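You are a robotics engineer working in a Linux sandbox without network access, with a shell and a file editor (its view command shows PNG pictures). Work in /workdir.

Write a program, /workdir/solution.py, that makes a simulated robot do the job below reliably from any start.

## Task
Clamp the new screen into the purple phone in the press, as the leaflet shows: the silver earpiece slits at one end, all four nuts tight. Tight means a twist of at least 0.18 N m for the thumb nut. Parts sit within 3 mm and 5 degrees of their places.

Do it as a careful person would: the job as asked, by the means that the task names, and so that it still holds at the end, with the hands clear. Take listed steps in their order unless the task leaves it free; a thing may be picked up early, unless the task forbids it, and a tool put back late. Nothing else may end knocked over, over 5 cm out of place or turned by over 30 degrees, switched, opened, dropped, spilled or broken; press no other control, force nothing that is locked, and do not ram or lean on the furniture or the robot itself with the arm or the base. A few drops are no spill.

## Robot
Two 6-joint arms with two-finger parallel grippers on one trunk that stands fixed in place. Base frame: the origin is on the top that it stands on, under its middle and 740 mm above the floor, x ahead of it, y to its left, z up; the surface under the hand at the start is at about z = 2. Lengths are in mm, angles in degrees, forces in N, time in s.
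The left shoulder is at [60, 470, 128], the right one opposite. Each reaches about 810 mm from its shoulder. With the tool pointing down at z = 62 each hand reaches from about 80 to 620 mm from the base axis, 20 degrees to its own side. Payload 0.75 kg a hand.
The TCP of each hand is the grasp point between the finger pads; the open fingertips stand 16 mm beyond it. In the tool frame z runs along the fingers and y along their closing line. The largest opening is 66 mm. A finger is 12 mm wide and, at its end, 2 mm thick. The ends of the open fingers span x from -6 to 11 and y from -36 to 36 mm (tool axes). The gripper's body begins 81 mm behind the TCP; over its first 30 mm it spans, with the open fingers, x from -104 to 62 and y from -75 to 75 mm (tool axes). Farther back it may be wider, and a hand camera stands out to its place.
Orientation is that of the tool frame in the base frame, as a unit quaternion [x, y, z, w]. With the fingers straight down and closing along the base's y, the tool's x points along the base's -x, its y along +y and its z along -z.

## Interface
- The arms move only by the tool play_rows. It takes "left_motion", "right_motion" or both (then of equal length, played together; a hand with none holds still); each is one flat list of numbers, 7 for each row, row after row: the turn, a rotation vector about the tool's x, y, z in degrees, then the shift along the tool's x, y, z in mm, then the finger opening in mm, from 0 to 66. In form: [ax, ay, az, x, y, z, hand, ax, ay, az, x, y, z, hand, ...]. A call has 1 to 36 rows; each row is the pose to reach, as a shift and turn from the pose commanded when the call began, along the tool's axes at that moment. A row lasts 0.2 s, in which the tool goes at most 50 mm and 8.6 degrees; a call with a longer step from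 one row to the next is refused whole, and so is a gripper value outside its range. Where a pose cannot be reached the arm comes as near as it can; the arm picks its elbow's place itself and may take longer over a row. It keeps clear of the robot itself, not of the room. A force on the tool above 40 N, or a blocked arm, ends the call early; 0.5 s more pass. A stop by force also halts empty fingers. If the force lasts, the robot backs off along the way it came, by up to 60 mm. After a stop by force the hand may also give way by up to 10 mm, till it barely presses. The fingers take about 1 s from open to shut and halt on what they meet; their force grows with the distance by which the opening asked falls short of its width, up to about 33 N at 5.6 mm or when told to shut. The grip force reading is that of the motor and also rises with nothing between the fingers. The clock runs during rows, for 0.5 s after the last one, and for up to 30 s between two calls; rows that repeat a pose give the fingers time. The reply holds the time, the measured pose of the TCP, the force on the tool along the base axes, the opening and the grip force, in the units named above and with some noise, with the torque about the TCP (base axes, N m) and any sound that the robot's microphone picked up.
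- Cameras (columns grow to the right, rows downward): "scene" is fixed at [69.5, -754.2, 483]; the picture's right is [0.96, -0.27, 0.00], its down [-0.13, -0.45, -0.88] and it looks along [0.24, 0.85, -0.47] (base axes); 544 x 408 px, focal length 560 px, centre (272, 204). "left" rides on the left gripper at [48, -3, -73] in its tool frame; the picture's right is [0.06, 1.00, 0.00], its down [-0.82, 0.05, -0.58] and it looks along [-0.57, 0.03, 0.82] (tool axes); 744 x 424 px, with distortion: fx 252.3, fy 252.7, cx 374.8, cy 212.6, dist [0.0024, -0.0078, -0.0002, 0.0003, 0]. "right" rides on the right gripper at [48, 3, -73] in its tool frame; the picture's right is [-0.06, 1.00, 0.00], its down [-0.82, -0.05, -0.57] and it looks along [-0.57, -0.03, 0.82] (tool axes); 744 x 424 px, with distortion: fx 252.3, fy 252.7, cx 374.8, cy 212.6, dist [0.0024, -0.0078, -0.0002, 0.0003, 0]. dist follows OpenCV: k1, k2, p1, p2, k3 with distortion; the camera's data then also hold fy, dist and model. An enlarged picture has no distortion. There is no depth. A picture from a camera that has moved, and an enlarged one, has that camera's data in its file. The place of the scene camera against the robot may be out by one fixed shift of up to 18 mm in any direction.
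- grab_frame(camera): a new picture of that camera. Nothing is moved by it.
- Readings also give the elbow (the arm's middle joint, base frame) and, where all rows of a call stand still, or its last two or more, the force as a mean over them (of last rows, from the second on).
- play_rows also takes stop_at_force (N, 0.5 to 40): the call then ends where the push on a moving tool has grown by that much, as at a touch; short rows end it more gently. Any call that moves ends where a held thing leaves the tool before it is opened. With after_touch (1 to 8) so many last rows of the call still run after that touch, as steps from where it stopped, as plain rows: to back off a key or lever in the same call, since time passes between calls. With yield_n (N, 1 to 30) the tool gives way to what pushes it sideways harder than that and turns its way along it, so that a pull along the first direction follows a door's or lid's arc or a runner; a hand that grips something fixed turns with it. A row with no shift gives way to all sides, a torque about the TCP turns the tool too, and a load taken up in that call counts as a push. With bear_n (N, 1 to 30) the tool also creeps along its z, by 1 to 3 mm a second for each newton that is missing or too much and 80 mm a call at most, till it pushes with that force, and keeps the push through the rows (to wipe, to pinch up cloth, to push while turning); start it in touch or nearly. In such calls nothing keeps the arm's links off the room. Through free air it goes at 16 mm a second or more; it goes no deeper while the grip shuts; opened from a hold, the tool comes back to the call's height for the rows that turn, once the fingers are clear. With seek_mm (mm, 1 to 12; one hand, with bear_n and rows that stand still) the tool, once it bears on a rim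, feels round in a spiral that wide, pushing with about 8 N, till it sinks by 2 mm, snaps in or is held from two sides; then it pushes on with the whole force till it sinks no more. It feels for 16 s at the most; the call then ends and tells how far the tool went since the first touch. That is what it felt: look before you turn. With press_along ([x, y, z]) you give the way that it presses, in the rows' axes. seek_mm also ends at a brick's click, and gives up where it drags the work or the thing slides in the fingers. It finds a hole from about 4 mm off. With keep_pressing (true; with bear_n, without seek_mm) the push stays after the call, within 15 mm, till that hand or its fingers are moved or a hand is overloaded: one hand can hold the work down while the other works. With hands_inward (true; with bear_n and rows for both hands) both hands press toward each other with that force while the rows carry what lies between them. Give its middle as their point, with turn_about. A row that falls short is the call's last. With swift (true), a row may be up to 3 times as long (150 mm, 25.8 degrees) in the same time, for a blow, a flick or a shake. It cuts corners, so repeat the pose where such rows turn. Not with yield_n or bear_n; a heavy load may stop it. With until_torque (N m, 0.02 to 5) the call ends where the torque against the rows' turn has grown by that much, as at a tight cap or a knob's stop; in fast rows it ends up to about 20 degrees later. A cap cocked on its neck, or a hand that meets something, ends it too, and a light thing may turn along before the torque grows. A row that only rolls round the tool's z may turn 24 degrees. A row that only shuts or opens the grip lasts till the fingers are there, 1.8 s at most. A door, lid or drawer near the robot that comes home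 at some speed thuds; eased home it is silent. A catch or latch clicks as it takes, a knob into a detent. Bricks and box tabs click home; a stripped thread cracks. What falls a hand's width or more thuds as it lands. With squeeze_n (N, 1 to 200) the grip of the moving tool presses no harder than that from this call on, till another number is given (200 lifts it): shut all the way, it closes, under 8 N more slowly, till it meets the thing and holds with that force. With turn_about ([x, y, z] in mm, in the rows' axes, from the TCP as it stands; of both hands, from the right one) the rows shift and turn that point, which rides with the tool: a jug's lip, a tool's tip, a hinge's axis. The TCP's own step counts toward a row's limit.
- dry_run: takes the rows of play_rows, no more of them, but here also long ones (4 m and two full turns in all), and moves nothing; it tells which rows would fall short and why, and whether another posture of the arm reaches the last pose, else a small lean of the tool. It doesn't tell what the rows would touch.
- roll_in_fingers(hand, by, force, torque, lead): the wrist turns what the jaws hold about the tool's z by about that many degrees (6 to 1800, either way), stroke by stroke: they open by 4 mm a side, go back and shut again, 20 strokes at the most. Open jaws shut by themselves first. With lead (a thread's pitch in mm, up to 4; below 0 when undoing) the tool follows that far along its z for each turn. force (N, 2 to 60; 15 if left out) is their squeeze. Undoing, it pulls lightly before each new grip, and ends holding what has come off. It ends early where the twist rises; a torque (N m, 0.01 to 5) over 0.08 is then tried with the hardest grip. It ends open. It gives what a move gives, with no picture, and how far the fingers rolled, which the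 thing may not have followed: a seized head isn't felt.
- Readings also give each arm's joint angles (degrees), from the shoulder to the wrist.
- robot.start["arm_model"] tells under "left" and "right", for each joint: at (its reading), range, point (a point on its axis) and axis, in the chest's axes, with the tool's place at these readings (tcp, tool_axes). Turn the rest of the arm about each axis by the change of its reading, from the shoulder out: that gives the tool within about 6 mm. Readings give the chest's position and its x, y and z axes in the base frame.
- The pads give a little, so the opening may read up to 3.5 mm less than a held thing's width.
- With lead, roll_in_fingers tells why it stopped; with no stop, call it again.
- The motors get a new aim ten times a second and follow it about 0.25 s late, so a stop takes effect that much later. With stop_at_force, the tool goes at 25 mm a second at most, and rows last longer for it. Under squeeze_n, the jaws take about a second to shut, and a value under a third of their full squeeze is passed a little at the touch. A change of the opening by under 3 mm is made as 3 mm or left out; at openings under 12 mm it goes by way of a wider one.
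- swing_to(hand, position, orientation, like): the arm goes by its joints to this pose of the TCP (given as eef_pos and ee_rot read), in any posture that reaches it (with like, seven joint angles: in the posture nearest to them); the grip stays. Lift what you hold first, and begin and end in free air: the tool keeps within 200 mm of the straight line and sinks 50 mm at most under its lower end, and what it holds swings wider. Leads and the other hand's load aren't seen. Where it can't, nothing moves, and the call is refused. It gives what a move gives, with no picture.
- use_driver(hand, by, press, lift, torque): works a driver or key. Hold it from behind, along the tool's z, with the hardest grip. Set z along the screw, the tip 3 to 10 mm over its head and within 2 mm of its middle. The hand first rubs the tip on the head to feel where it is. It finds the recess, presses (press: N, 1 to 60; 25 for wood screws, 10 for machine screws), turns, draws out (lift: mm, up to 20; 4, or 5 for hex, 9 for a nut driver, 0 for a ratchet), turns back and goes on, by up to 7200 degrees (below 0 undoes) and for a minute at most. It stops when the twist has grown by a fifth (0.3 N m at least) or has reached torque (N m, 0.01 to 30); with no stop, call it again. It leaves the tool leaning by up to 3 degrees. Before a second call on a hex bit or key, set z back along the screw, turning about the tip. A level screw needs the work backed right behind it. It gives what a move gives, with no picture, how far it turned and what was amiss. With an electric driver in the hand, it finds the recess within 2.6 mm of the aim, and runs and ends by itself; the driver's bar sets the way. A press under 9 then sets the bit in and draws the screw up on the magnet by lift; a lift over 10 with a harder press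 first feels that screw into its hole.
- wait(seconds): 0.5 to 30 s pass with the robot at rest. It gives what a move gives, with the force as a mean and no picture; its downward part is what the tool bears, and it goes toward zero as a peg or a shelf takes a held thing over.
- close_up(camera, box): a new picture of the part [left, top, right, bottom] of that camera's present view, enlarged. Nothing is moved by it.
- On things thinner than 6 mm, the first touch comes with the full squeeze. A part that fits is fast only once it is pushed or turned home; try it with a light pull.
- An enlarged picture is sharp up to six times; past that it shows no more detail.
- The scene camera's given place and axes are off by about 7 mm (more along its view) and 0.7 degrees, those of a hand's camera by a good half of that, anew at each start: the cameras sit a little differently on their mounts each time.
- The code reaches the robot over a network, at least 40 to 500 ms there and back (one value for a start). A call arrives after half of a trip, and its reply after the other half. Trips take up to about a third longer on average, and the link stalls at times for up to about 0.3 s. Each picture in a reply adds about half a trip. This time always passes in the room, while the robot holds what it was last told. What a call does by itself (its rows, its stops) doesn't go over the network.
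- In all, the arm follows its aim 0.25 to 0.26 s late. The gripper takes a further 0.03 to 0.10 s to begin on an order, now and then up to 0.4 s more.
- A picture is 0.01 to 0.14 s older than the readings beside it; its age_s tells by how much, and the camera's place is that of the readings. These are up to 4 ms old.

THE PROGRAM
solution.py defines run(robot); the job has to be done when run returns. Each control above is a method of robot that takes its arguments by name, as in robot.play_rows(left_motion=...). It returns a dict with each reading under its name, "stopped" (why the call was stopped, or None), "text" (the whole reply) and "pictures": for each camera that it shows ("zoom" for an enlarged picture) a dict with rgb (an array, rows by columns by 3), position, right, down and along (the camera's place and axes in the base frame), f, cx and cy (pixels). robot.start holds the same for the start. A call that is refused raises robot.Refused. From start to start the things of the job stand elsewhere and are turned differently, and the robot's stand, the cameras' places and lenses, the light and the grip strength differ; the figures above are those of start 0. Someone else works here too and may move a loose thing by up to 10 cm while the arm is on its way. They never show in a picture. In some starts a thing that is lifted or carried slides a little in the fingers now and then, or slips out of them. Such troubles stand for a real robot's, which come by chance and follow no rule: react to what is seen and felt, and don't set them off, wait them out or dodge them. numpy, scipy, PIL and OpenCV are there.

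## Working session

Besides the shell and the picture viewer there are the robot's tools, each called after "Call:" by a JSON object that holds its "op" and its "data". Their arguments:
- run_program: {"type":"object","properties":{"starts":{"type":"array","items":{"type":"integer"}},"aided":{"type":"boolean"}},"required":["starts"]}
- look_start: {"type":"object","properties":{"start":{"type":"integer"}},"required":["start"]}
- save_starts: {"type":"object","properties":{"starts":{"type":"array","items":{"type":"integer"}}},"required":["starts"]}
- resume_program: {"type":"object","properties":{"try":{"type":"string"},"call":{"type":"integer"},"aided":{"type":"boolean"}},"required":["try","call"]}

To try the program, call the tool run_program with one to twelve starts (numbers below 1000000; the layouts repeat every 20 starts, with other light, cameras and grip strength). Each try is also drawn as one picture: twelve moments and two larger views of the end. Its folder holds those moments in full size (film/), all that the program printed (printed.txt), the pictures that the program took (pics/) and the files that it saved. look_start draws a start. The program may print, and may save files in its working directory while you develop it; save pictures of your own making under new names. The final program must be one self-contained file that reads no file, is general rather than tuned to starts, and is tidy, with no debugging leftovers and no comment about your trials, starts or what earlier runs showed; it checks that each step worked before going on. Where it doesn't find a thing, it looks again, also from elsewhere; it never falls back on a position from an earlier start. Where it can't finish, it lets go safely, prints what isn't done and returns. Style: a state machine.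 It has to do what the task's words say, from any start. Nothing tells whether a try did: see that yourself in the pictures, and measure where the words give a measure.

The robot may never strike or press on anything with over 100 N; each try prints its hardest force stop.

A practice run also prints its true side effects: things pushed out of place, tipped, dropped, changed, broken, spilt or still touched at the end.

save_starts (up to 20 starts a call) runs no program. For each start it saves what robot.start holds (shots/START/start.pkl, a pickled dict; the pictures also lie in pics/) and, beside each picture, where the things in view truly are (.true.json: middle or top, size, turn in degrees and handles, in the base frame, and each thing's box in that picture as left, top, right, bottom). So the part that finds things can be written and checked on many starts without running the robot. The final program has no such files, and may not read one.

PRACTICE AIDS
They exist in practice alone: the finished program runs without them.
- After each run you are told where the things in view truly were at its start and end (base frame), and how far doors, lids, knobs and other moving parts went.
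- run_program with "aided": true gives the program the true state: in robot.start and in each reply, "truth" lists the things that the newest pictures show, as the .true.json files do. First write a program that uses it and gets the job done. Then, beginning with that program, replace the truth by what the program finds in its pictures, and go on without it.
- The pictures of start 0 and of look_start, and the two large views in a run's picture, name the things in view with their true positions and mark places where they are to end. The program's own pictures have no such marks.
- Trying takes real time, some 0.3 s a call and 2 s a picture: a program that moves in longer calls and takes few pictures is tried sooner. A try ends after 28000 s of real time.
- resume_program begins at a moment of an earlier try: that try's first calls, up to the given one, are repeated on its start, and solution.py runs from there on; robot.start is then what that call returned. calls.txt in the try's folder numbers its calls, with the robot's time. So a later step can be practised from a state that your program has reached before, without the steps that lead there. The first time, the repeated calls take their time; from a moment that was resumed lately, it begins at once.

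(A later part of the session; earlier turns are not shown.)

Call:
{"op": "run_program", "data": {"starts": [0,1,3,6,7,12], "aided": true}}

```text
start 0: the program ran to its end; ended at 112 s after 110 calls; force stops 0; side effects: none; picture: runs/007_start0/film.png
truly, at the start (base frame, mm): corner stop middle [361.0, 214.0, 8.0], turned -88.0 degrees; corner stop middle [437.0, 104.0, 8.0], turned 122.0 degrees; corner stop middle [480.0, 288.0, 7.0], turned -128.0 degrees; corner stop middle [276.0, 224.0, 8.0], turned 40.0 degrees; base pad middle [365.0, 111.0, 12.0], turned -88.0 degrees; glued phone body middle [344.0, 328.0, 6.0], turned -96.0 degrees; new screen middle [369.0, -32.0, 10.0], turned -88.0 degrees; top pad middle [419.0, -248.0, 6.0], turned 160.0 degrees; pressure plate middle [175.0, -229.0, 20.0], turned -68.0 degrees; nylon spacer middle [444.0, 154.0, 7.0], turned 106.0 degrees; nylon spacer middle [221.0, 287.0, 7.0], turned -163.0 degrees; nylon spacer middle [244.0, -113.0, 7.0], turned -107.0 degrees; nylon spacer middle [321.0, -198.0, 7.0], turned -167.0 degrees; thumb nut middle [457.0, 49.0, 9.0], turned -97.0 degrees; thumb nut middle [460.0, -8.0, 9.0], turned -85.0 degrees; thumb nut middle [448.0, -65.0, 9.0], turned -121.0 degrees
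truly, at the end (base frame, mm): corner stop middle [361.0, 214.0, 8.0], turned -88.0 degrees; corner stop middle [437.0, 104.0, 8.0], turned 122.0 degrees; corner stop middle [480.0, 288.0, 7.0], turned -128.0 degrees; corner stop middle [276.0, 224.0, 8.0], turned 40.0 degrees; base pad middle [365.0, 111.0, 12.0], turned -88.0 degrees; glued phone body middle [344.0, 328.0, 6.0], turned -96.0 degrees; new screen middle [369.0, -32.0, 10.0], turned -88.0 degrees; top pad middle [419.0, -248.0, 6.0], turned 160.0 degrees; pressure plate middle [175.0, -229.0, 20.0], turned -68.0 degrees; nylon spacer middle [444.0, 154.0, 7.0], turned 106.0 degrees; nylon spacer middle [221.0, 287.0, 7.0], turned -163.0 degrees; nylon spacer middle [244.0, -113.0, 7.0], turned -107.0 degrees; nylon spacer middle [321.0, -198.0, 7.0], turned -167.0 degrees; thumb nut middle [457.0, 49.0, 9.0], turned -97.0 degrees; thumb nut middle [460.0, -8.0, 9.0], turned -85.0 degrees; thumb nut middle [448.0, -65.0, 9.0], turned -121.0 degrees
0.58] cmd-read [ 0.27 -0.31 -0.96  0.17  0.04  0.12] F [-3.5, 6.0, -2.3] [('t', 96.4)] 2.1
left rep q [-59.39   4.47 100.89  -0.21  75.71   0.67] cmd-read [ 0.09 -0.29 -0.96  0.21  0.18  0.03] F [-3.8, 5.4, -1.7] [('t', 97.8)] 2.0
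left rep q [-59.48   4.58 100.73   0.04  76.03   0.67] cmd-read [ 0.18 -0.4  -0.8  -0.04 -0.14  0.03] F [-3.3, 5.6, -2.0] [('t', 99.2)] 2.3
left rep q [-59.47   4.63 100.65  -0.33  75.99   0.36] cmd-read [ 0.17 -0.45 -0.72  0.33 -0.1   0.34] F [-3.7, 5.0, -1.3] [('t', 100.6)] 1.7
left ramp q [-59.47   4.65 100.6   -0.33  76.02   0.36] cmd-read [ 0.17 -0.47 -0.67  0.33 -0.13  0.34] F [-3.6, 5.3, -2.0] [('t', 101.4)] 1.3
left ramp q [-59.38   4.67 100.51  -0.33  76.09   0.45] cmd-read [ 0.2  -0.37 -0.76  0.45 -0.07  0.37] F [-4.2, 5.5, -2.1] [('t', 102.2)] 1.1
left ramp q [-59.39   4.85 100.42  -0.12  76.11   0.9 ] cmd-read [ 0.33 -0.43 -0.85  0.36  0.02  0.04] F [-5.5, 5.7, -1.1] [('t', 103.0)] 1.2
left ramp q [-59.18   4.9  100.31  -0.11  76.17   1.1 ] cmd-read [ 0.24 -0.36 -0.93  0.47  0.09 -0.04] F [-3.3, 3.2, -0.8] [('t', 103.8)] 1.4
left ramp q [-59.01   5.07 100.04   0.1   76.38   1.22] cmd-read [ 0.19 -0.41 -0.83  0.38 -0.01 -0.04] F [-4.4, 6.0, -2.1] [('t', 104.6)] 1.2
left ramp q [-58.81   5.28  99.78   0.1   76.43   1.42] cmd-read [ 0.11 -0.5  -0.76  0.5   0.07 -0.12] F [-4.9, 5.8, -2.6] [('t', 105.4)] 1.2
left ramp q [-58.71   5.33  99.72   0.31  76.55   1.62] cmd-read [ 0.13 -0.43 -0.87  0.41  0.06 -0.2 ] F [-3.8, 5.0, -1.7] [('t', 106.2)] 1.2
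left ramp q [-58.63   5.45  99.46   0.32  76.68   1.71] cmd-read [ 0.17 -0.43 -0.8   0.52  0.05 -0.17] F [-4.8, 5.2, -2.6] [('t', 107.0)] 1.0
left ramp q [-58.55   5.52  99.44   0.53  76.75   1.83] cmd-read [ 0.21 -0.38 -0.95  0.43  0.1  -0.17] F [-3.5, 5.6, -1.6] [('t', 107.8)] 1.1
left ramp q [-58.47   5.55  99.36   0.79  76.8    1.85] cmd-read [ 0.25 -0.29 -1.06  0.29  0.17 -0.07] F [-3.9, 5.4, -1.8] [('t', 108.6)] 0.9
left ramp q [-58.33   5.64  99.25   0.84  76.98   1.98] cmd-read [ 0.23 -0.26 -1.12  0.36  0.11 -0.08] F [-4.3, 4.3, -2.3] [('t', 109.5)] 1.1
left ramp q [-58.22   5.79  99.04   0.89  77.2    2.07] cmd-read [ 0.24 -0.29 -1.09  0.43  0.02 -0.05] F [-4.4, 5.3, -1.9] [('t', 110.2)] 0.9
left ramp q [-58.05   5.84  98.83   0.9   77.35   2.25] cmd-read [ 0.19 -0.22 -1.07  0.54 -0.01 -0.11] F [-4.6, 5.0, -1.9] [('t', 111.0)] 0.9
left ramp q [-58.     5.9   98.78   1.49  77.25   2.31] cmd-read [ 0.26 -0.16 -1.19  0.07  0.2  -0.05] F [-3.1, 3.9, -1.0] [('t', 111.8)] 1.0

start 1: the program ran to its end; ended at 123 s after 110 calls; force stops 0; side effects: none; picture: runs/007_start1/film.png
truly, at the start (base frame, mm): corner stop middle [401.0, 170.0, 8.0], turned 142.0 degrees; corner stop middle [116.0, 225.0, 8.0], turned 64.0 degrees; corner stop middle [231.0, 228.0, 8.0], turned -11.0 degrees; corner stop middle [172.0, 273.0, 8.0], turned -92.0 degrees; base pad middle [320.0, 102.0, 12.0], turned -90.0 degrees; glued phone body middle [308.0, 258.0, 6.0], turned -96.0 degrees; new screen middle [315.0, -41.0, 10.0], turned -90.0 degrees; top pad middle [283.0, -244.0, 6.0], turned -82.0 degrees; pressure plate middle [157.0, -213.0, 20.0], turned 105.0 degrees; nylon spacer middle [401.0, 7.0, 7.0], turned 16.0 degrees; nylon spacer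 middle [171.0, 226.0, 7.0], turned -106.0 degrees; nylon spacer middle [215.0, 178.0, 7.0], turned 154.0 degrees; nylon spacer middle [373.0, 241.0, 7.0], turned 36.0 degrees; thumb nut middle [399.0, 79.0, 9.0], turned -95.0 degrees; thumb nut middle [257.0, -142.0, 9.0], turned -86.0 degrees; thumb nut middle [393.0, -66.0, 9.0], turned -103.0 degrees
truly, at the end (base frame, mm): corner stop middle [401.0, 170.0, 8.0], turned 142.0 degrees; corner stop middle [116.0, 225.0, 8.0], turned 64.0 degrees; corner stop middle [231.0, 228.0, 8.0], turned -11.0 degrees; corner stop middle [172.0, 273.0, 8.0], turned -92.0 degrees; base pad middle [320.0, 102.0, 12.0], turned -90.0 degrees; glued phone body middle [308.0, 258.0, 6.0], turned -96.0 degrees; new screen middle [315.0, -41.0, 10.0], turned -90.0 degrees; top pad middle [283.0, -244.0, 6.0], turned -82.0 degrees; pressure plate middle [157.0, -213.0, 20.0], turned 105.0 degrees; nylon spacer middle [171.0, 226.0, 7.0], turned -106.0 degrees; nylon spacer middle [215.0, 178.0, 7.0], turned 154.0 degrees; nylon spacer middle [373.0, 241.0, 7.0], turned 36.0 degrees; thumb nut middle [399.0, 79.0, 9.0], turned -95.0 degrees; thumb nut middle [257.0, -142.0, 9.0], turned -86.0 degrees; thumb nut middle [393.0, -66.0, 9.0], turned -103.0 degrees; thumb nut middle [400.0, -156.0, 9.0], turned -85.0 degrees
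, 112.2), ('hardest press of base, trunk or arm so far', '40 N'), ('stops so far', 1)] 1.5
left ramp q [-59.06   5.85 100.31   0.05  76.1    0.67] cmd-read [ 0.12 -1.31 -0.92  0.31  0.15  0.39] F [-4.5, 6.5, -2.0] [('t', 113.2), ('hardest press of base, trunk or arm so far', '40 N'), ('stops so far', 1)] 1.2
left ramp q [-59.04   5.83 100.3    0.37  76.3    0.93] cmd-read [ 0.22 -1.17 -1.1   0.11  0.08  0.25] F [-4.2, 6.3, -2.5] [('t', 114.1), ('hardest press of base, trunk or arm so far', '40 N'), ('stops so far', 1)] 1.3
left ramp q [-58.82   5.95 100.1    0.32  76.47   1.26] cmd-read [ 0.12 -1.17 -1.07  0.28  0.02  0.04] F [-3.9, 6.7, -1.1] [('t', 115.0), ('hardest press of base, trunk or arm so far', '40 N'), ('stops so far', 1)] 1.7
left ramp q [-58.83   6.11  99.9    0.74  76.73   1.14] cmd-read [ 0.25 -1.21 -1.05 -0.02 -0.12  0.28] F [-5.2, 5.3, -2.5] [('t', 116.0), ('hardest press of base, trunk or arm so far', '40 N'), ('stops so far', 1)] 1.5
left ramp q [-58.64   6.35  99.61   0.64  76.73   1.35] cmd-read [ 0.18 -1.33 -0.94  0.2  -0.    0.19] F [-4.2, 5.1, -1.6] [('t', 116.9), ('hardest press of base, trunk or arm so far', '40 N'), ('stops so far', 1)] 1.4
left ramp q [-58.43   6.4   99.52   0.65  76.77   1.57] cmd-read [ 0.09 -1.26 -1.04  0.31  0.09  0.09] F [-3.4, 5.8, -2.5] [('t', 117.8), ('hardest press of base, trunk or arm so far', '40 N'), ('stops so far', 1)] 1.5
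left ramp q [-58.48   6.59  99.37   1.06  76.94   1.41] cmd-read [ 0.26 -1.34 -1.06  0.02  0.03  0.36] F [-4.7, 6.1, -2.6] [('t', 118.8), ('hardest press of base, trunk or arm so far', '40 N'), ('stops so far', 1)] 1.5
left ramp q [-58.2    6.63  99.3    0.97  76.92   1.71] cmd-read [ 0.1  -1.26 -1.17  0.23  0.18  0.19] F [-4.8, 6.0, -1.6] [('t', 119.7), ('hardest press of base, trunk or arm so far', '40 N'), ('stops so far', 1)] 1.5
left ramp q [-58.09   6.64  99.21   1.08  77.05   1.64] cmd-read [ 0.11 -1.14 -1.26  0.24  0.16  0.38] F [-4.5, 6.0, -1.6] [('t', 120.6), ('hardest press of base, trunk or arm so far', '40 N'), ('stops so far', 1)] 1.4
left ramp q [-58.09   6.81  99.02   1.39  77.24   1.73] cmd-read [ 0.23 -1.19 -1.25  0.05  0.1   0.41] F [-4.9, 5.3, -1.5] [('t', 121.6), ('hardest press of base, trunk or arm so far', '40 N'), ('stops so far', 1)] 1.2
left ramp q [-57.93   6.88  98.8    1.4   77.38   1.79] cmd-read [ 0.19 -1.14 -1.22  0.16  0.08  0.47] F [-5.6, 5.8, -2.2] [('t', 122.5), ('hardest press of base, trunk or arm so far', '40 N'), ('stops so far', 1)] 1.5

start 3: the program ran to its end; ended at 145 s after 110 calls; force stops 0; side effects: mist bottle tipped; mist bottle was pushed out of place; picture: runs/007_start3/film.png
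truly, at the start (base frame, mm): corner stop middle [328.0, 293.0, 8.0], turned 89.0 degrees; corner stop middle [190.0, 284.0, 8.0], turned -52.0 degrees; corner stop middle [229.0, 447.0, 7.0], turned 94.0 degrees; corner stop middle [206.0, 363.0, 8.0], turned 140.0 degrees; base pad middle [370.0, 202.0, 12.0], turned -90.0 degrees; glued phone body middle [428.0, 436.0, 6.0], turned 100.0 degrees; new screen middle [374.0, 51.0, 10.0], turned -89.0 degrees; top pad middle [430.0, -185.0, 6.0], turned 143.0 degrees; pressure plate middle [241.0, -147.0, 20.0], turned -13.0 degrees; nylon spacer middle [254.0, 392.0, 7.0], turned 173.0 degrees; nylon spacer middle [431.0, 205.0, 7.0], turned 163.0 degrees; nylon spacer middle [260.0, 322.0, 7.0], turned -76.0 degrees; nylon spacer middle [286.0, 263.0, 7.0], turned 3.0 degrees; thumb nut middle [461.0, 86.0, 9.0], turned -92.0 degrees; thumb nut middle [324.0, -42.0, 9.0], turned -87.0 degrees; thumb nut middle [454.0, -17.0, 9.0], turned -84.0 degrees
truly, at the end (base frame, mm): corner stop middle [328.0, 293.0, 8.0], turned 89.0 degrees; corner stop middle [190.0, 284.0, 8.0], turned -52.0 degrees; corner stop middle [229.0, 447.0, 7.0], turned 94.0 degrees; corner stop middle [206.0, 363.0, 8.0], turned 140.0 degrees; base pad middle [370.0, 202.0, 12.0], turned -90.0 degrees; glued phone body middle [428.0, 436.0, 6.0], turned 100.0 degrees; new screen middle [374.0, 51.0, 10.0], turned -89.0 degrees; top pad middle [430.0, -185.0, 6.0], turned 143.0 degrees; pressure plate middle [241.0, -147.0, 20.0], turned -13.0 degrees; nylon spacer middle [254.0, 392.0, 7.0], turned 173.0 degrees; nylon spacer middle [431.0, 205.0, 7.0], turned 163.0 degrees; nylon spacer middle [260.0, 322.0, 7.0], turned -76.0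 degrees; nylon spacer middle [286.0, 263.0, 7.0], turned 3.0 degrees; thumb nut middle [461.0, 86.0, 9.0], turned -92.0 degrees; thumb nut middle [324.0, -42.0, 9.0], turned -87.0 degrees; thumb nut middle [454.0, -17.0, 9.0], turned -84.0 degrees
4] cmd-read [-0.1  -0.16 -1.32  0.16  0.26 -0.14] F [-4.7, 6.0, -2.3] [('t', 124.3)] 2.2
left rep q [-59.23   4.57 101.06  -0.18  75.85   0.56] cmd-read [-0.07 -0.39 -1.14  0.18  0.04  0.14] F [-4.0, 5.3, -2.1] [('t', 126.0)] 2.4
left rep q [-59.44   4.27 101.16  -0.27  75.73   0.53] cmd-read [ 0.14 -0.09 -1.24  0.27  0.16  0.17] F [-4.3, 6.4, -2.4] [('t', 127.7)] 2.1
left rep q [-59.34   4.57 100.82  -0.08  76.14   0.59] cmd-read [ 0.03 -0.39 -0.89  0.08 -0.25  0.11] F [-4.6, 6.1, -2.5] [('t', 129.4)] 2.0
left ramp q [-59.34   4.61 100.76  -0.08  76.17   0.58] cmd-read [ 0.04 -0.43 -0.83  0.08 -0.28  0.12] F [-4.2, 6.3, -2.8] [('t', 130.4)] 1.2
left ramp q [-59.34   4.75 100.57  -0.08  76.22   0.58] cmd-read [ 0.16 -0.45 -0.82  0.2  -0.2   0.24] F [-3.8, 6.5, -2.4] [('t', 131.5)] 1.3
left ramp q [-59.17   4.84 100.44   0.14  76.37   0.89] cmd-read [ 0.11 -0.42 -0.87  0.1  -0.24  0.05] F [-3.6, 5.3, -0.7] [('t', 132.6)] 1.7
left ramp q [-59.1    4.77 100.5    0.09  76.22   1.04] cmd-read [ 0.16 -0.24 -1.11  0.27  0.03  0.02] F [-3.7, 4.5, -1.8] [('t', 133.7)] 1.5
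left ramp q [-59.02   5.03 100.21   0.09  76.25   0.95] cmd-read [ 0.2  -0.37 -1.01  0.39  0.12  0.23] F [-3.8, 5.9, -1.2] [('t', 134.7)] 1.9
left ramp q [-58.82   5.04 100.15   0.2   76.35   1.13] cmd-read [ 0.12 -0.26 -1.13  0.4   0.14  0.17] F [-4.1, 5.6, -1.3] [('t', 135.8)] 1.6
left ramp q [-58.83   5.18  99.93   0.51  76.59   1.2 ] cmd-read [ 0.25 -0.29 -1.09  0.21  0.02  0.22] F [-3.4, 5.0, -1.0] [('t', 136.9)] 1.7
left ramp q [-58.66   5.19  99.95   0.57  76.47   1.2 ] cmd-read [ 0.2  -0.17 -1.28  0.27  0.26  0.34] F [-4.4, 4.7, -2.6] [('t', 138.0)] 1.5
left ramp q [-58.52   5.6   99.27   0.83  77.01   1.28] cmd-read [ 0.18 -0.46 -0.78  0.13 -0.16  0.38] F [-4.6, 5.9, -3.0] [('t', 139.1)] 1.6
left ramp q [-58.36   5.66  99.16   0.83  77.05   1.44] cmd-read [ 0.14 -0.41 -0.85  0.25 -0.08  0.34] F [-4.2, 6.2, -1.4] [('t', 140.1)] 1.5
left ramp q [-58.35   5.69  99.1    0.83  77.08   1.46] cmd-read [ 0.25 -0.31 -0.97  0.37  0.01  0.44] F [-3.1, 4.1, -2.3] [('t', 141.2)] 1.6
left ramp q [-58.02   5.79  99.02   1.27  77.02   1.84] cmd-read [ 0.04 -0.29 -1.07  0.05  0.19  0.18] F [-3.8, 5.4, -1.9] [('t', 142.2)] 1.6
left ramp q [-57.94   5.96  98.82   1.22  77.15   2.03] cmd-read [ 0.08 -0.34 -1.05  0.22  0.18  0.11] F [-4.2, 5.4, -2.1] [('t', 143.3)] 1.5
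left ramp q [-57.81   6.25  98.46   1.37  77.42   2.12] cmd-read [ 0.07 -0.51 -0.87  0.19  0.03  0.14] F [-4.4, 6.3, -1.5] [('t', 144.4)] 1.3

start 6: the program ran to its end; ended at 106 s after 110 calls; force stops 0; side effects: none; picture: runs/007_start6/film.png
truly, at the start (base frame, mm): corner stop middle [248.0, 238.0, 8.0], turned 2.0 degrees; corner stop middle [247.0, 337.0, 8.0], turned 14.0 degrees; corner stop middle [196.0, 401.0, 7.0], turned -159.0 degrees; corner stop middle [163.0, 350.0, 8.0], turned 7.0 degrees; base pad middle [367.0, 162.0, 12.0], turned -95.0 degrees; glued phone body middle [316.0, 319.0, 6.0], turned 84.0 degrees; new screen middle [370.0, -2.0, 10.0], turned -93.0 degrees; top pad middle [398.0, -155.0, 6.0], turned 89.0 degrees; pressure plate middle [182.0, -110.0, 20.0], turned 171.0 degrees; nylon spacer middle [176.0, 253.0, 7.0], turned 145.0 degrees; nylon spacer middle [388.0, 263.0, 7.0], turned -65.0 degrees; nylon spacer middle [158.0, 4.0, 6.0], turned -118.0 degrees; nylon spacer middle [441.0, 251.0, 7.0], turned -101.0 degrees; thumb nut middle [448.0, 127.0, 9.0], turned -76.0 degrees; thumb nut middle [454.0, 0.0, 9.0], turned -165.0 degrees; thumb nut middle [322.0, -135.0, 9.0], turned -80.0 degrees
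truly, at the end (base frame, mm): corner stop middle [248.0, 238.0, 8.0], turned 2.0 degrees; corner stop middle [247.0, 337.0, 8.0], turned 14.0 degrees; corner stop middle [196.0, 401.0, 7.0], turned -159.0 degrees; corner stop middle [163.0, 350.0, 8.0], turned 7.0 degrees; base pad middle [367.0, 162.0, 12.0], turned -95.0 degrees; glued phone body middle [316.0, 319.0, 6.0], turned 84.0 degrees; new screen middle [370.0, -2.0, 10.0], turned -93.0 degrees; top pad middle [398.0, -155.0, 6.0], turned 89.0 degrees; pressure plate middle [182.0, -110.0, 20.0], turned 171.0 degrees; nylon spacer middle [176.0, 253.0, 7.0], turned 145.0 degrees; nylon spacer middle [388.0, 263.0, 7.0], turned -65.0 degrees; nylon spacer middle [158.0, 4.0, 6.0], turned -118.0 degrees; nylon spacer middle [441.0, 251.0, 7.0], turned -101.0 degrees; thumb nut middle [448.0, 127.0, 9.0], turned -76.0 degrees; thumb nut middle [454.0, 0.0, 9.0], turned -165.0 degrees; thumb nut middle [467.0, -178.0, 9.0], turned -139.0 degrees
5.57   0.52] cmd-read [-0.05 -0.36 -1.08  0.11  0.32  0.18] F [-4.7, 5.3, -2.0] [('t', 90.8)] 1.8
left rep q [-59.23   4.32 101.26  -0.05  75.45   0.69] cmd-read [-0.07 -0.14 -1.33  0.05  0.44  0.01] F [-3.7, 5.5, -1.6] [('t', 92.1)] 2.2
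left rep q [-59.18   4.41 101.1   -0.31  75.5    0.8 ] cmd-read [-0.12 -0.23 -1.18  0.31  0.39 -0.11] F [-3.3, 5.1, -2.1] [('t', 93.5)] 2.3
left rep q [-59.62   4.81 100.57  -0.03  76.05   0.39] cmd-read [ 0.32 -0.63 -0.64  0.03 -0.16  0.31] F [-4.6, 6.0, -2.1] [('t', 94.9)] 2.3
left ramp q [-59.63   4.75 100.63   0.03  75.96   0.51] cmd-read [ 0.33 -0.57 -0.7  -0.03 -0.07  0.19] F [-2.9, 4.3, -1.6] [('t', 95.6)] 1.1
left ramp q [-59.47   4.82 100.52  -0.02  76.1    0.7 ] cmd-read [ 0.29 -0.52 -0.77  0.14 -0.08  0.12] F [-3.7, 3.1, -1.3] [('t', 96.4)] 1.1
left ramp q [-59.38   4.88 100.42  -0.02  76.14   0.79] cmd-read [ 0.32 -0.46 -0.85  0.26 -0.    0.15] F [-2.3, 4.0, -0.2] [('t', 97.2)] 1.3
left ramp q [-59.17   4.86 100.28   0.09  76.34   0.81] cmd-read [ 0.23 -0.33 -0.9   0.27 -0.09  0.25] F [-4.3, 5.3, -2.2] [('t', 97.9)] 1.2
left ramp q [-59.09   4.85 100.3    0.31  76.2    0.99] cmd-read [ 0.27 -0.19 -1.1   0.17  0.18  0.19] F [-3.0, 5.3, -1.8] [('t', 98.7)] 1.0
left ramp q [-58.97   5.15  99.9    0.36  76.46   0.94] cmd-read [ 0.27 -0.37 -0.87  0.24  0.04  0.36] F [-2.9, 4.7, -1.0] [('t', 99.5)] 1.2
left ramp q [-58.63   5.1   99.9    0.37  76.5    1.28] cmd-read [ 0.05 -0.2  -1.05  0.35  0.11  0.14] F [-3.7, 4.9, -1.2] [('t', 100.2)] 1.2
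left ramp q [-58.53   5.18  99.8    0.37  76.52   1.38] cmd-read [ 0.07 -0.16 -1.13  0.47  0.21  0.16] F [-4.4, 5.3, -1.1] [('t', 101.0)] 1.1
left ramp q [-58.43   5.51  99.53   0.84  76.83   1.63] cmd-read [ 0.09 -0.37 -1.04  0.12  0.03  0.03] F [-3.7, 5.6, -2.0] [('t', 101.8)] 1.3
left ramp q [-58.42   5.62  99.35   0.84  76.9    1.7 ] cmd-read [ 0.2  -0.36 -1.05  0.24  0.07  0.08] F [-4.0, 4.6, -2.5] [('t', 102.5)] 1.2
left ramp q [-58.28   5.76  99.15   0.84  76.96   1.93] cmd-read [ 0.18 -0.38 -1.03  0.36  0.14 -0.03] F [-4.7, 4.8, -2.3] [('t', 103.3)] 1.3
left ramp q [-58.07   5.77  99.     0.85  77.1    2.14] cmd-read [ 0.09 -0.27 -1.05  0.47  0.12 -0.12] F [-4.3, 5.4, -2.2] [('t', 104.1)] 1.1
left ramp q [-57.97   5.97  98.7    0.85  77.2    2.34] cmd-read [ 0.11 -0.35 -0.93  0.59  0.14 -0.2 ] F [-4.6, 5.0, -1.5] [('t', 104.8)] 1.3
left ramp q [-57.97   6.26  98.3    1.42  77.73   2.27] cmd-read [ 0.23 -0.52 -0.71  0.14 -0.28 -0.01] F [-3.7, 4.9, -2.1] [('t', 105.6)] 1.1

start 7: the program ran to its end; ended at 113 s after 110 calls; force stops 0; side effects: mist bottle tipped; mist bottle was pushed out of place; picture: runs/007_start7/film.png
truly, at the start (base frame, mm): corner stop middle [116.0, 352.0, 8.0], turned 15.0 degrees; corner stop middle [248.0, 297.0, 8.0], turned -16.0 degrees; corner stop middle [125.0, 262.0, 8.0], turned 76.0 degrees; corner stop middle [357.0, 353.0, 8.0], turned -81.0 degrees; base pad middle [320.0, 202.0, 12.0], turned -90.0 degrees; glued phone body middle [266.0, 432.0, 6.0], turned -172.0 degrees; new screen middle [320.0, 58.0, 10.0], turned -90.0 degrees; top pad middle [416.0, -182.0, 6.0], turned 162.0 degrees; pressure plate middle [135.0, -100.0, 20.0], turned -18.0 degrees; nylon spacer middle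 [345.0, 307.0, 7.0], turned 3.0 degrees; nylon spacer middle [397.0, 400.0, 7.0], turned -21.0 degrees; nylon spacer middle [342.0, -109.0, 7.0], turned 100.0 degrees; nylon spacer middle [182.0, 328.0, 7.0], turned -16.0 degrees; thumb nut middle [390.0, 140.0, 9.0], turned -166.0 degrees; thumb nut middle [381.0, 85.0, 9.0], turned -21.0 degrees; thumb nut middle [405.0, -10.0, 9.0], turned -24.0 degrees
truly, at the end (base frame, mm): corner stop middle [116.0, 352.0, 8.0], turned 15.0 degrees; corner stop middle [248.0, 297.0, 8.0], turned -16.0 degrees; corner stop middle [125.0, 262.0, 8.0], turned 76.0 degrees; corner stop middle [357.0, 353.0, 8.0], turned -81.0 degrees; base pad middle [320.0, 202.0, 12.0], turned -90.0 degrees; glued phone body middle [266.0, 432.0, 6.0], turned -172.0 degrees; new screen middle [320.0, 58.0, 10.0], turned -90.0 degrees; top pad middle [416.0, -182.0, 6.0], turned 162.0 degrees; pressure plate middle [135.0, -100.0, 20.0], turned -18.0 degrees; nylon spacer middle [345.0, 307.0, 7.0], turned 3.0 degrees; nylon spacer middle [397.0, 400.0, 7.0], turned -21.0 degrees; nylon spacer middle [182.0, 328.0, 7.0], turned -16.0 degrees; thumb nut middle [390.0, 140.0, 9.0], turned -166.0 degrees; thumb nut middle [381.0, 85.0, 9.0], turned -21.0 degrees; thumb nut middle [405.0, -10.0, 9.0], turned -24.0 degrees; thumb nut middle [382.0, -58.0, 9.0], turned -81.0 degrees
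0.26] cmd-read [ 0.22 -0.14 -1.39  0.12  0.41  0.44] F [-3.6, 5.7, -0.5] [('t', 96.7)] 2.0
left rep q [-59.64   4.33 101.22  -0.22  75.51   0.26] cmd-read [ 0.34 -0.15 -1.29  0.22  0.38  0.44] F [-3.3, 5.3, -2.1] [('t', 98.1)] 2.4
left rep q [-59.42   4.16 101.26  -0.16  75.55   0.52] cmd-read [ 0.12  0.02 -1.33  0.16  0.35  0.18] F [-3.9, 5.0, -2.3] [('t', 99.6)] 2.3
left rep q [-59.5    4.33 100.99  -0.39  76.05   0.6 ] cmd-read [ 0.2  -0.15 -1.06  0.39 -0.15  0.1 ] F [-4.0, 5.8, -2.0] [('t', 101.2)] 2.4
left ramp q [-59.5    4.35 100.95  -0.39  76.07   0.6 ] cmd-read [ 0.19 -0.17 -1.02  0.39 -0.18  0.1 ] F [-4.0, 5.4, -1.8] [('t', 102.0)] 1.3
left ramp q [-59.46   4.44 100.77   0.26  75.99   0.73] cmd-read [ 0.28 -0.14 -1.02 -0.14  0.03  0.09] F [-3.1, 5.6, -1.0] [('t', 102.9)] 1.5
left ramp q [-59.42   4.56 100.6    0.21  75.88   0.78] cmd-read [ 0.36 -0.14 -1.03  0.03  0.25  0.16] F [-2.8, 4.7, -1.7] [('t', 103.7)] 1.3
left ramp q [-59.32   4.62 100.54   0.32  75.94   0.6 ] cmd-read [ 0.38 -0.08 -1.15  0.04  0.32  0.46] F [-3.4, 3.0, -1.3] [('t', 104.6)] 1.3
left ramp q [-59.02   4.73 100.49   0.26  75.97   0.82] cmd-read [ 0.2  -0.07 -1.28  0.22  0.4   0.36] F [-3.6, 5.6, -1.7] [('t', 105.4)] 1.3
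left ramp q [-59.     5.05 100.06   0.62  76.4    1.  ] cmd-read [ 0.3  -0.27 -1.03 -0.02  0.09  0.29] F [-3.2, 4.4, -1.8] [('t', 106.2)] 1.3
left ramp q [-58.82   5.1   99.94   0.68  76.37   1.16] cmd-read [ 0.24 -0.2  -1.09  0.04  0.24  0.26] F [-3.6, 5.3, -0.9] [('t', 107.1)] 1.3
left ramp q [-58.74   5.14  99.87   0.69  76.4    1.25] cmd-read [ 0.28 -0.12 -1.21  0.15  0.33  0.29] F [-3.9, 4.5, -1.0] [('t', 107.9)] 1.2
left ramp q [-58.66   5.45  99.41   1.1   76.77   1.23] cmd-read [ 0.32 -0.31 -0.92 -0.14  0.09  0.43] F [-3.4, 5.2, -0.9] [('t', 108.8)] 2.0
left ramp q [-58.53   5.51  99.28   1.1   76.84   1.36] cmd-read [ 0.31 -0.25 -0.97 -0.02  0.13  0.42] F [-4.8, 5.6, -2.4] [('t', 109.6)] 1.9
left ramp q [-58.2    5.68  99.19   1.    76.95   1.82] cmd-read [ 0.1  -0.3  -1.07  0.2   0.15  0.08] F [-4.7, 4.7, -0.8] [('t', 110.5)] 1.8
left ramp q [-58.17   5.79  98.95   1.06  76.98   1.84] cmd-read [ 0.19 -0.29 -1.01  0.26  0.24  0.18] F [-3.8, 5.7, -2.0] [('t', 111.3)] 1.8
left ramp q [-58.24   5.97  98.64   1.47  77.32   1.73] cmd-read [ 0.38 -0.35 -0.88 -0.03  0.01  0.41] F [-4.8, 6.5, -1.8] [('t', 112.2)] 1.1
left ramp q [-57.96   6.1   98.43   1.42  77.5    1.96] cmd-read [ 0.22 -0.37 -0.85  0.14 -0.04  0.3 ] F [-4.0, 4.6, -2.9] [('t', 113.0)] 1.2

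start 12: the program ran to its end; ended at 105 s after 110 calls; force stops 0; side effects: none; picture: runs/007_start12/film.png
truly, at the start (base frame, mm): corner stop middle [123.0, 315.0, 8.0], turned 109.0 degrees; corner stop middle [130.0, 179.0, 8.0], turned 83.0 degrees; corner stop middle [379.0, 231.0, 8.0], turned -35.0 degrees; corner stop middle [181.0, 242.0, 8.0], turned 168.0 degrees; base pad middle [322.0, 107.0, 12.0], turned -91.0 degrees; glued phone body middle [305.0, 252.0, 6.0], turned -90.0 degrees; new screen middle [320.0, -42.0, 10.0], turned -90.0 degrees; top pad middle [239.0, -188.0, 6.0], turned -99.0 degrees; pressure plate middle [122.0, -229.0, 20.0], turned 4.0 degrees; nylon spacer middle [431.0, 308.0, 6.0], turned 88.0 degrees; nylon spacer middle [198.0, 168.0, 7.0], turned -73.0 degrees; nylon spacer middle [178.0, 303.0, 7.0], turned -153.0 degrees; nylon spacer middle [381.0, 139.0, 7.0], turned 2.0 degrees; thumb nut middle [400.0, 6.0, 9.0], turned -100.0 degrees; thumb nut middle [379.0, -60.0, 9.0], turned -98.0 degrees; thumb nut middle [393.0, -125.0, 9.0], turned -104.0 degrees
truly, at the end (base frame, mm): corner stop middle [123.0, 315.0, 8.0], turned 109.0 degrees; corner stop middle [130.0, 179.0, 8.0], turned 83.0 degrees; corner stop middle [379.0, 231.0, 8.0], turned -35.0 degrees; corner stop middle [181.0, 242.0, 8.0], turned 168.0 degrees; base pad middle [322.0, 107.0, 12.0], turned -91.0 degrees; glued phone body middle [305.0, 252.0, 6.0], turned -90.0 degrees; new screen middle [320.0, -42.0, 10.0], turned -90.0 degrees; top pad middle [239.0, -188.0, 6.0], turned -99.0 degrees; pressure plate middle [122.0, -229.0, 20.0], turned 4.0 degrees; nylon spacer middle [431.0, 308.0, 6.0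], turned 88.0 degrees; nylon spacer middle [198.0, 168.0, 7.0], turned -73.0 degrees; nylon spacer middle [178.0, 303.0, 7.0], turned -153.0 degrees; thumb nut middle [400.0, 6.0, 9.0], turned -100.0 degrees; thumb nut middle [379.0, -60.0, 9.0], turned -98.0 degrees; thumb nut middle [393.0, -125.0, 9.0], turned -104.0 degrees; thumb nut middle [428.0, -229.0, 8.0], turned -163.0 degrees
.21 -0.3  -1.09  0.25  0.07  0.43] F [-4.2, 6.1, -2.2] [('t', 95.7), ('hardest press of base, trunk or arm so far', '37 N')] 1.2
left ramp q [-59.3    4.84 100.44   0.13  76.37   0.92] cmd-read [ 0.24 -0.42 -0.87  0.11 -0.24  0.01] F [-4.4, 6.1, -2.5] [('t', 96.5), ('hardest press of base, trunk or arm so far', '37 N')] 1.2
left ramp q [-59.17   4.85 100.4    0.09  76.24   0.96] cmd-read [ 0.23 -0.31 -1.02  0.27  0.01  0.1 ] F [-3.3, 4.3, -1.3] [('t', 97.3), ('hardest press of base, trunk or arm so far', '37 N')] 1.3
left ramp q [-58.92   4.89 100.4    0.1   76.19   1.21] cmd-read [ 0.1  -0.24 -1.2   0.38  0.18 -0.03] F [-4.3, 4.9, -2.1] [('t', 98.1), ('hardest press of base, trunk or arm so far', '37 N')] 1.2
left ramp q [-58.96   5.28  99.97   0.51  76.46   1.07] cmd-read [ 0.26 -0.5  -0.94  0.09  0.03  0.23] F [-3.5, 6.3, -1.9] [('t', 98.8), ('hardest press of base, trunk or arm so far', '37 N')] 1.3
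left ramp q [-58.92   5.31  99.86   0.51  76.54   1.11] cmd-read [ 0.34 -0.42 -1.02  0.21  0.08  0.31] F [-3.4, 4.0, -1.3] [('t', 99.6), ('hardest press of base, trunk or arm so far', '37 N')] 1.4
left ramp q [-58.71   5.32  99.86   0.52  76.53   1.32] cmd-read [ 0.25 -0.3  -1.19  0.32  0.2   0.22] F [-3.8, 5.2, -2.7] [('t', 100.4), ('hardest press of base, trunk or arm so far', '37 N')] 1.3
left ramp q [-58.64   5.49  99.5    0.83  76.88   1.42] cmd-read [ 0.3  -0.35 -1.01  0.13 -0.03  0.24] F [-3.9, 6.0, -2.3] [('t', 101.2), ('hardest press of base, trunk or arm so far', '37 N')] 1.4
left ramp q [-58.46   5.6   99.44   0.78  76.93   1.51] cmd-read [ 0.24 -0.34 -1.13  0.3   0.04  0.27] F [-3.8, 5.4, -1.4] [('t', 102.0), ('hardest press of base, trunk or arm so far', '37 N')] 1.3
left ramp q [-58.33   5.63  99.4    0.78  76.94   1.64] cmd-read [ 0.23 -0.25 -1.27  0.42  0.15  0.26] F [-3.4, 5.2, -2.3] [('t', 102.8), ('hardest press of base, trunk or arm so far', '37 N')] 1.4
left ramp q [-58.09   5.89  99.05   1.    77.14   1.92] cmd-read [ 0.11 -0.39 -1.1   0.32  0.07  0.1 ] F [-3.9, 6.9, -2.6] [('t', 103.6), ('hardest press of base, trunk or arm so far', '37 N')] 1.2
left ramp q [-58.12   6.05  98.76   1.1   77.32   1.88] cmd-read [ 0.26 -0.43 -0.99  0.34  0.01  0.26] F [-4.1, 6.0, -1.9] [('t', 104.4), ('hardest press of base, trunk or arm so far', '37 N')] 1.3
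left ramp q [-58.01   6.07  98.57   1.1   77.48   1.99] cmd-read [ 0.27 -0.34 -0.98  0.46 -0.03  0.27] F [-4.1, 6.3, -2.9] [('t', 105.2), ('hardest press of base, trunk or arm so far', '37 N')] 1.2
```

```bash
cd /workdir; ls runs; tail -18 runs/007*/printed.txt;  tail -18 runs/008*/printed.txt; grep -l "reach" runs/00[7-9]*/printed.txt runs/01*/printed.txt
```

```text
002_start1
003_start0
004_start0
005_start0
006_start0
007_start0
007_start1
007_start12
007_start3
007_start6
007_start7tail: option used in invalid context -- 1
tail: cannot open 'runs/008*/printed.txt' for reading: No such file or directory
grep: runs/01*/printed.txt: No such file or directory
```

```bash
cd /workdir; for s in 1 12 3 7; do echo start $s; grep -n -m2 -B1 "hardest\|sound\|heard\|thud" runs/007_start$s/printed.txt | cut -c1-420; done; grep -c . runs/007_start1/printed.txt; grep -h "reach\|short" runs/007*/printed.txt | cut -c1-400 | head
```

```text
start 1
18-left None q [-32.36 -18.24 109.29   0.05  89.42  72.59] cmd-read [-0.03 -0.79 -0.59  0.01  0.14 -0.19] F [3.2, -0.8, 0.9] [('t', 8.2)] 1.7
19:left None q [-60.72 -30.85 124.51  -0.12  87.46   1.04] cmd-read [-1.38 -0.91  0.04  0.12 -0.26 -1.05] F [6.1, -4.9, 2.9] [('t', 10.9), ('the left upper arm leant on something, up to 35 N', ''), ('hardest press of base, trunk or arm so far', '35 N')] 4.1
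20:left None q [-60.77 -30.83 124.56  -0.02  87.45   0.83] cmd-read [ 0.05 -1.02 -0.65 -0.1   0.01  0.21] F [-0.5, 0.8, -0.5] [('stopped', 'stopped in row 1 (left hand): the arm was blocked (upper arm on something outside); the commanded pose is now the measured one'), ('t', 11.7), ('the left upper arm leant on something, up to 40 N', ''), ('hardest press of base, trunk or arm so far', '40 N'), ('stops so far', 1), (
start 12
18-left None q [-32.34 -18.08 109.27   0.06  89.64  72.36] cmd-read [-0.07 -0.92 -0.61 -0.04 -0.17 -0.07] F [2.0, -1.5, -1.2] [('t', 7.6)] 1.5
19:left None q [-61.4  -31.01 124.92   0.08  87.07  -0.48] cmd-read [-0.7  -0.74 -0.37 -0.08  0.13 -0.27] F [6.1, -3.6, 2.5] [('t', 10.0), ('the left upper arm leant on something, up to 33 N', ''), ('hardest press of base, trunk or arm so far', '32 N')] 3.6
20:left None q [-61.37 -31.01 124.96   0.18  87.09  -0.45] cmd-read [-0.03 -1.   -0.64 -0.1  -0.02 -0.03] F [3.0, -2.9, -1.8] [('t', 10.8), ('the left upper arm leant on something, up to 37 N', ''), ('hardest press of base, trunk or arm so far', '37 N')] 1.3
start 3
start 7
99
```

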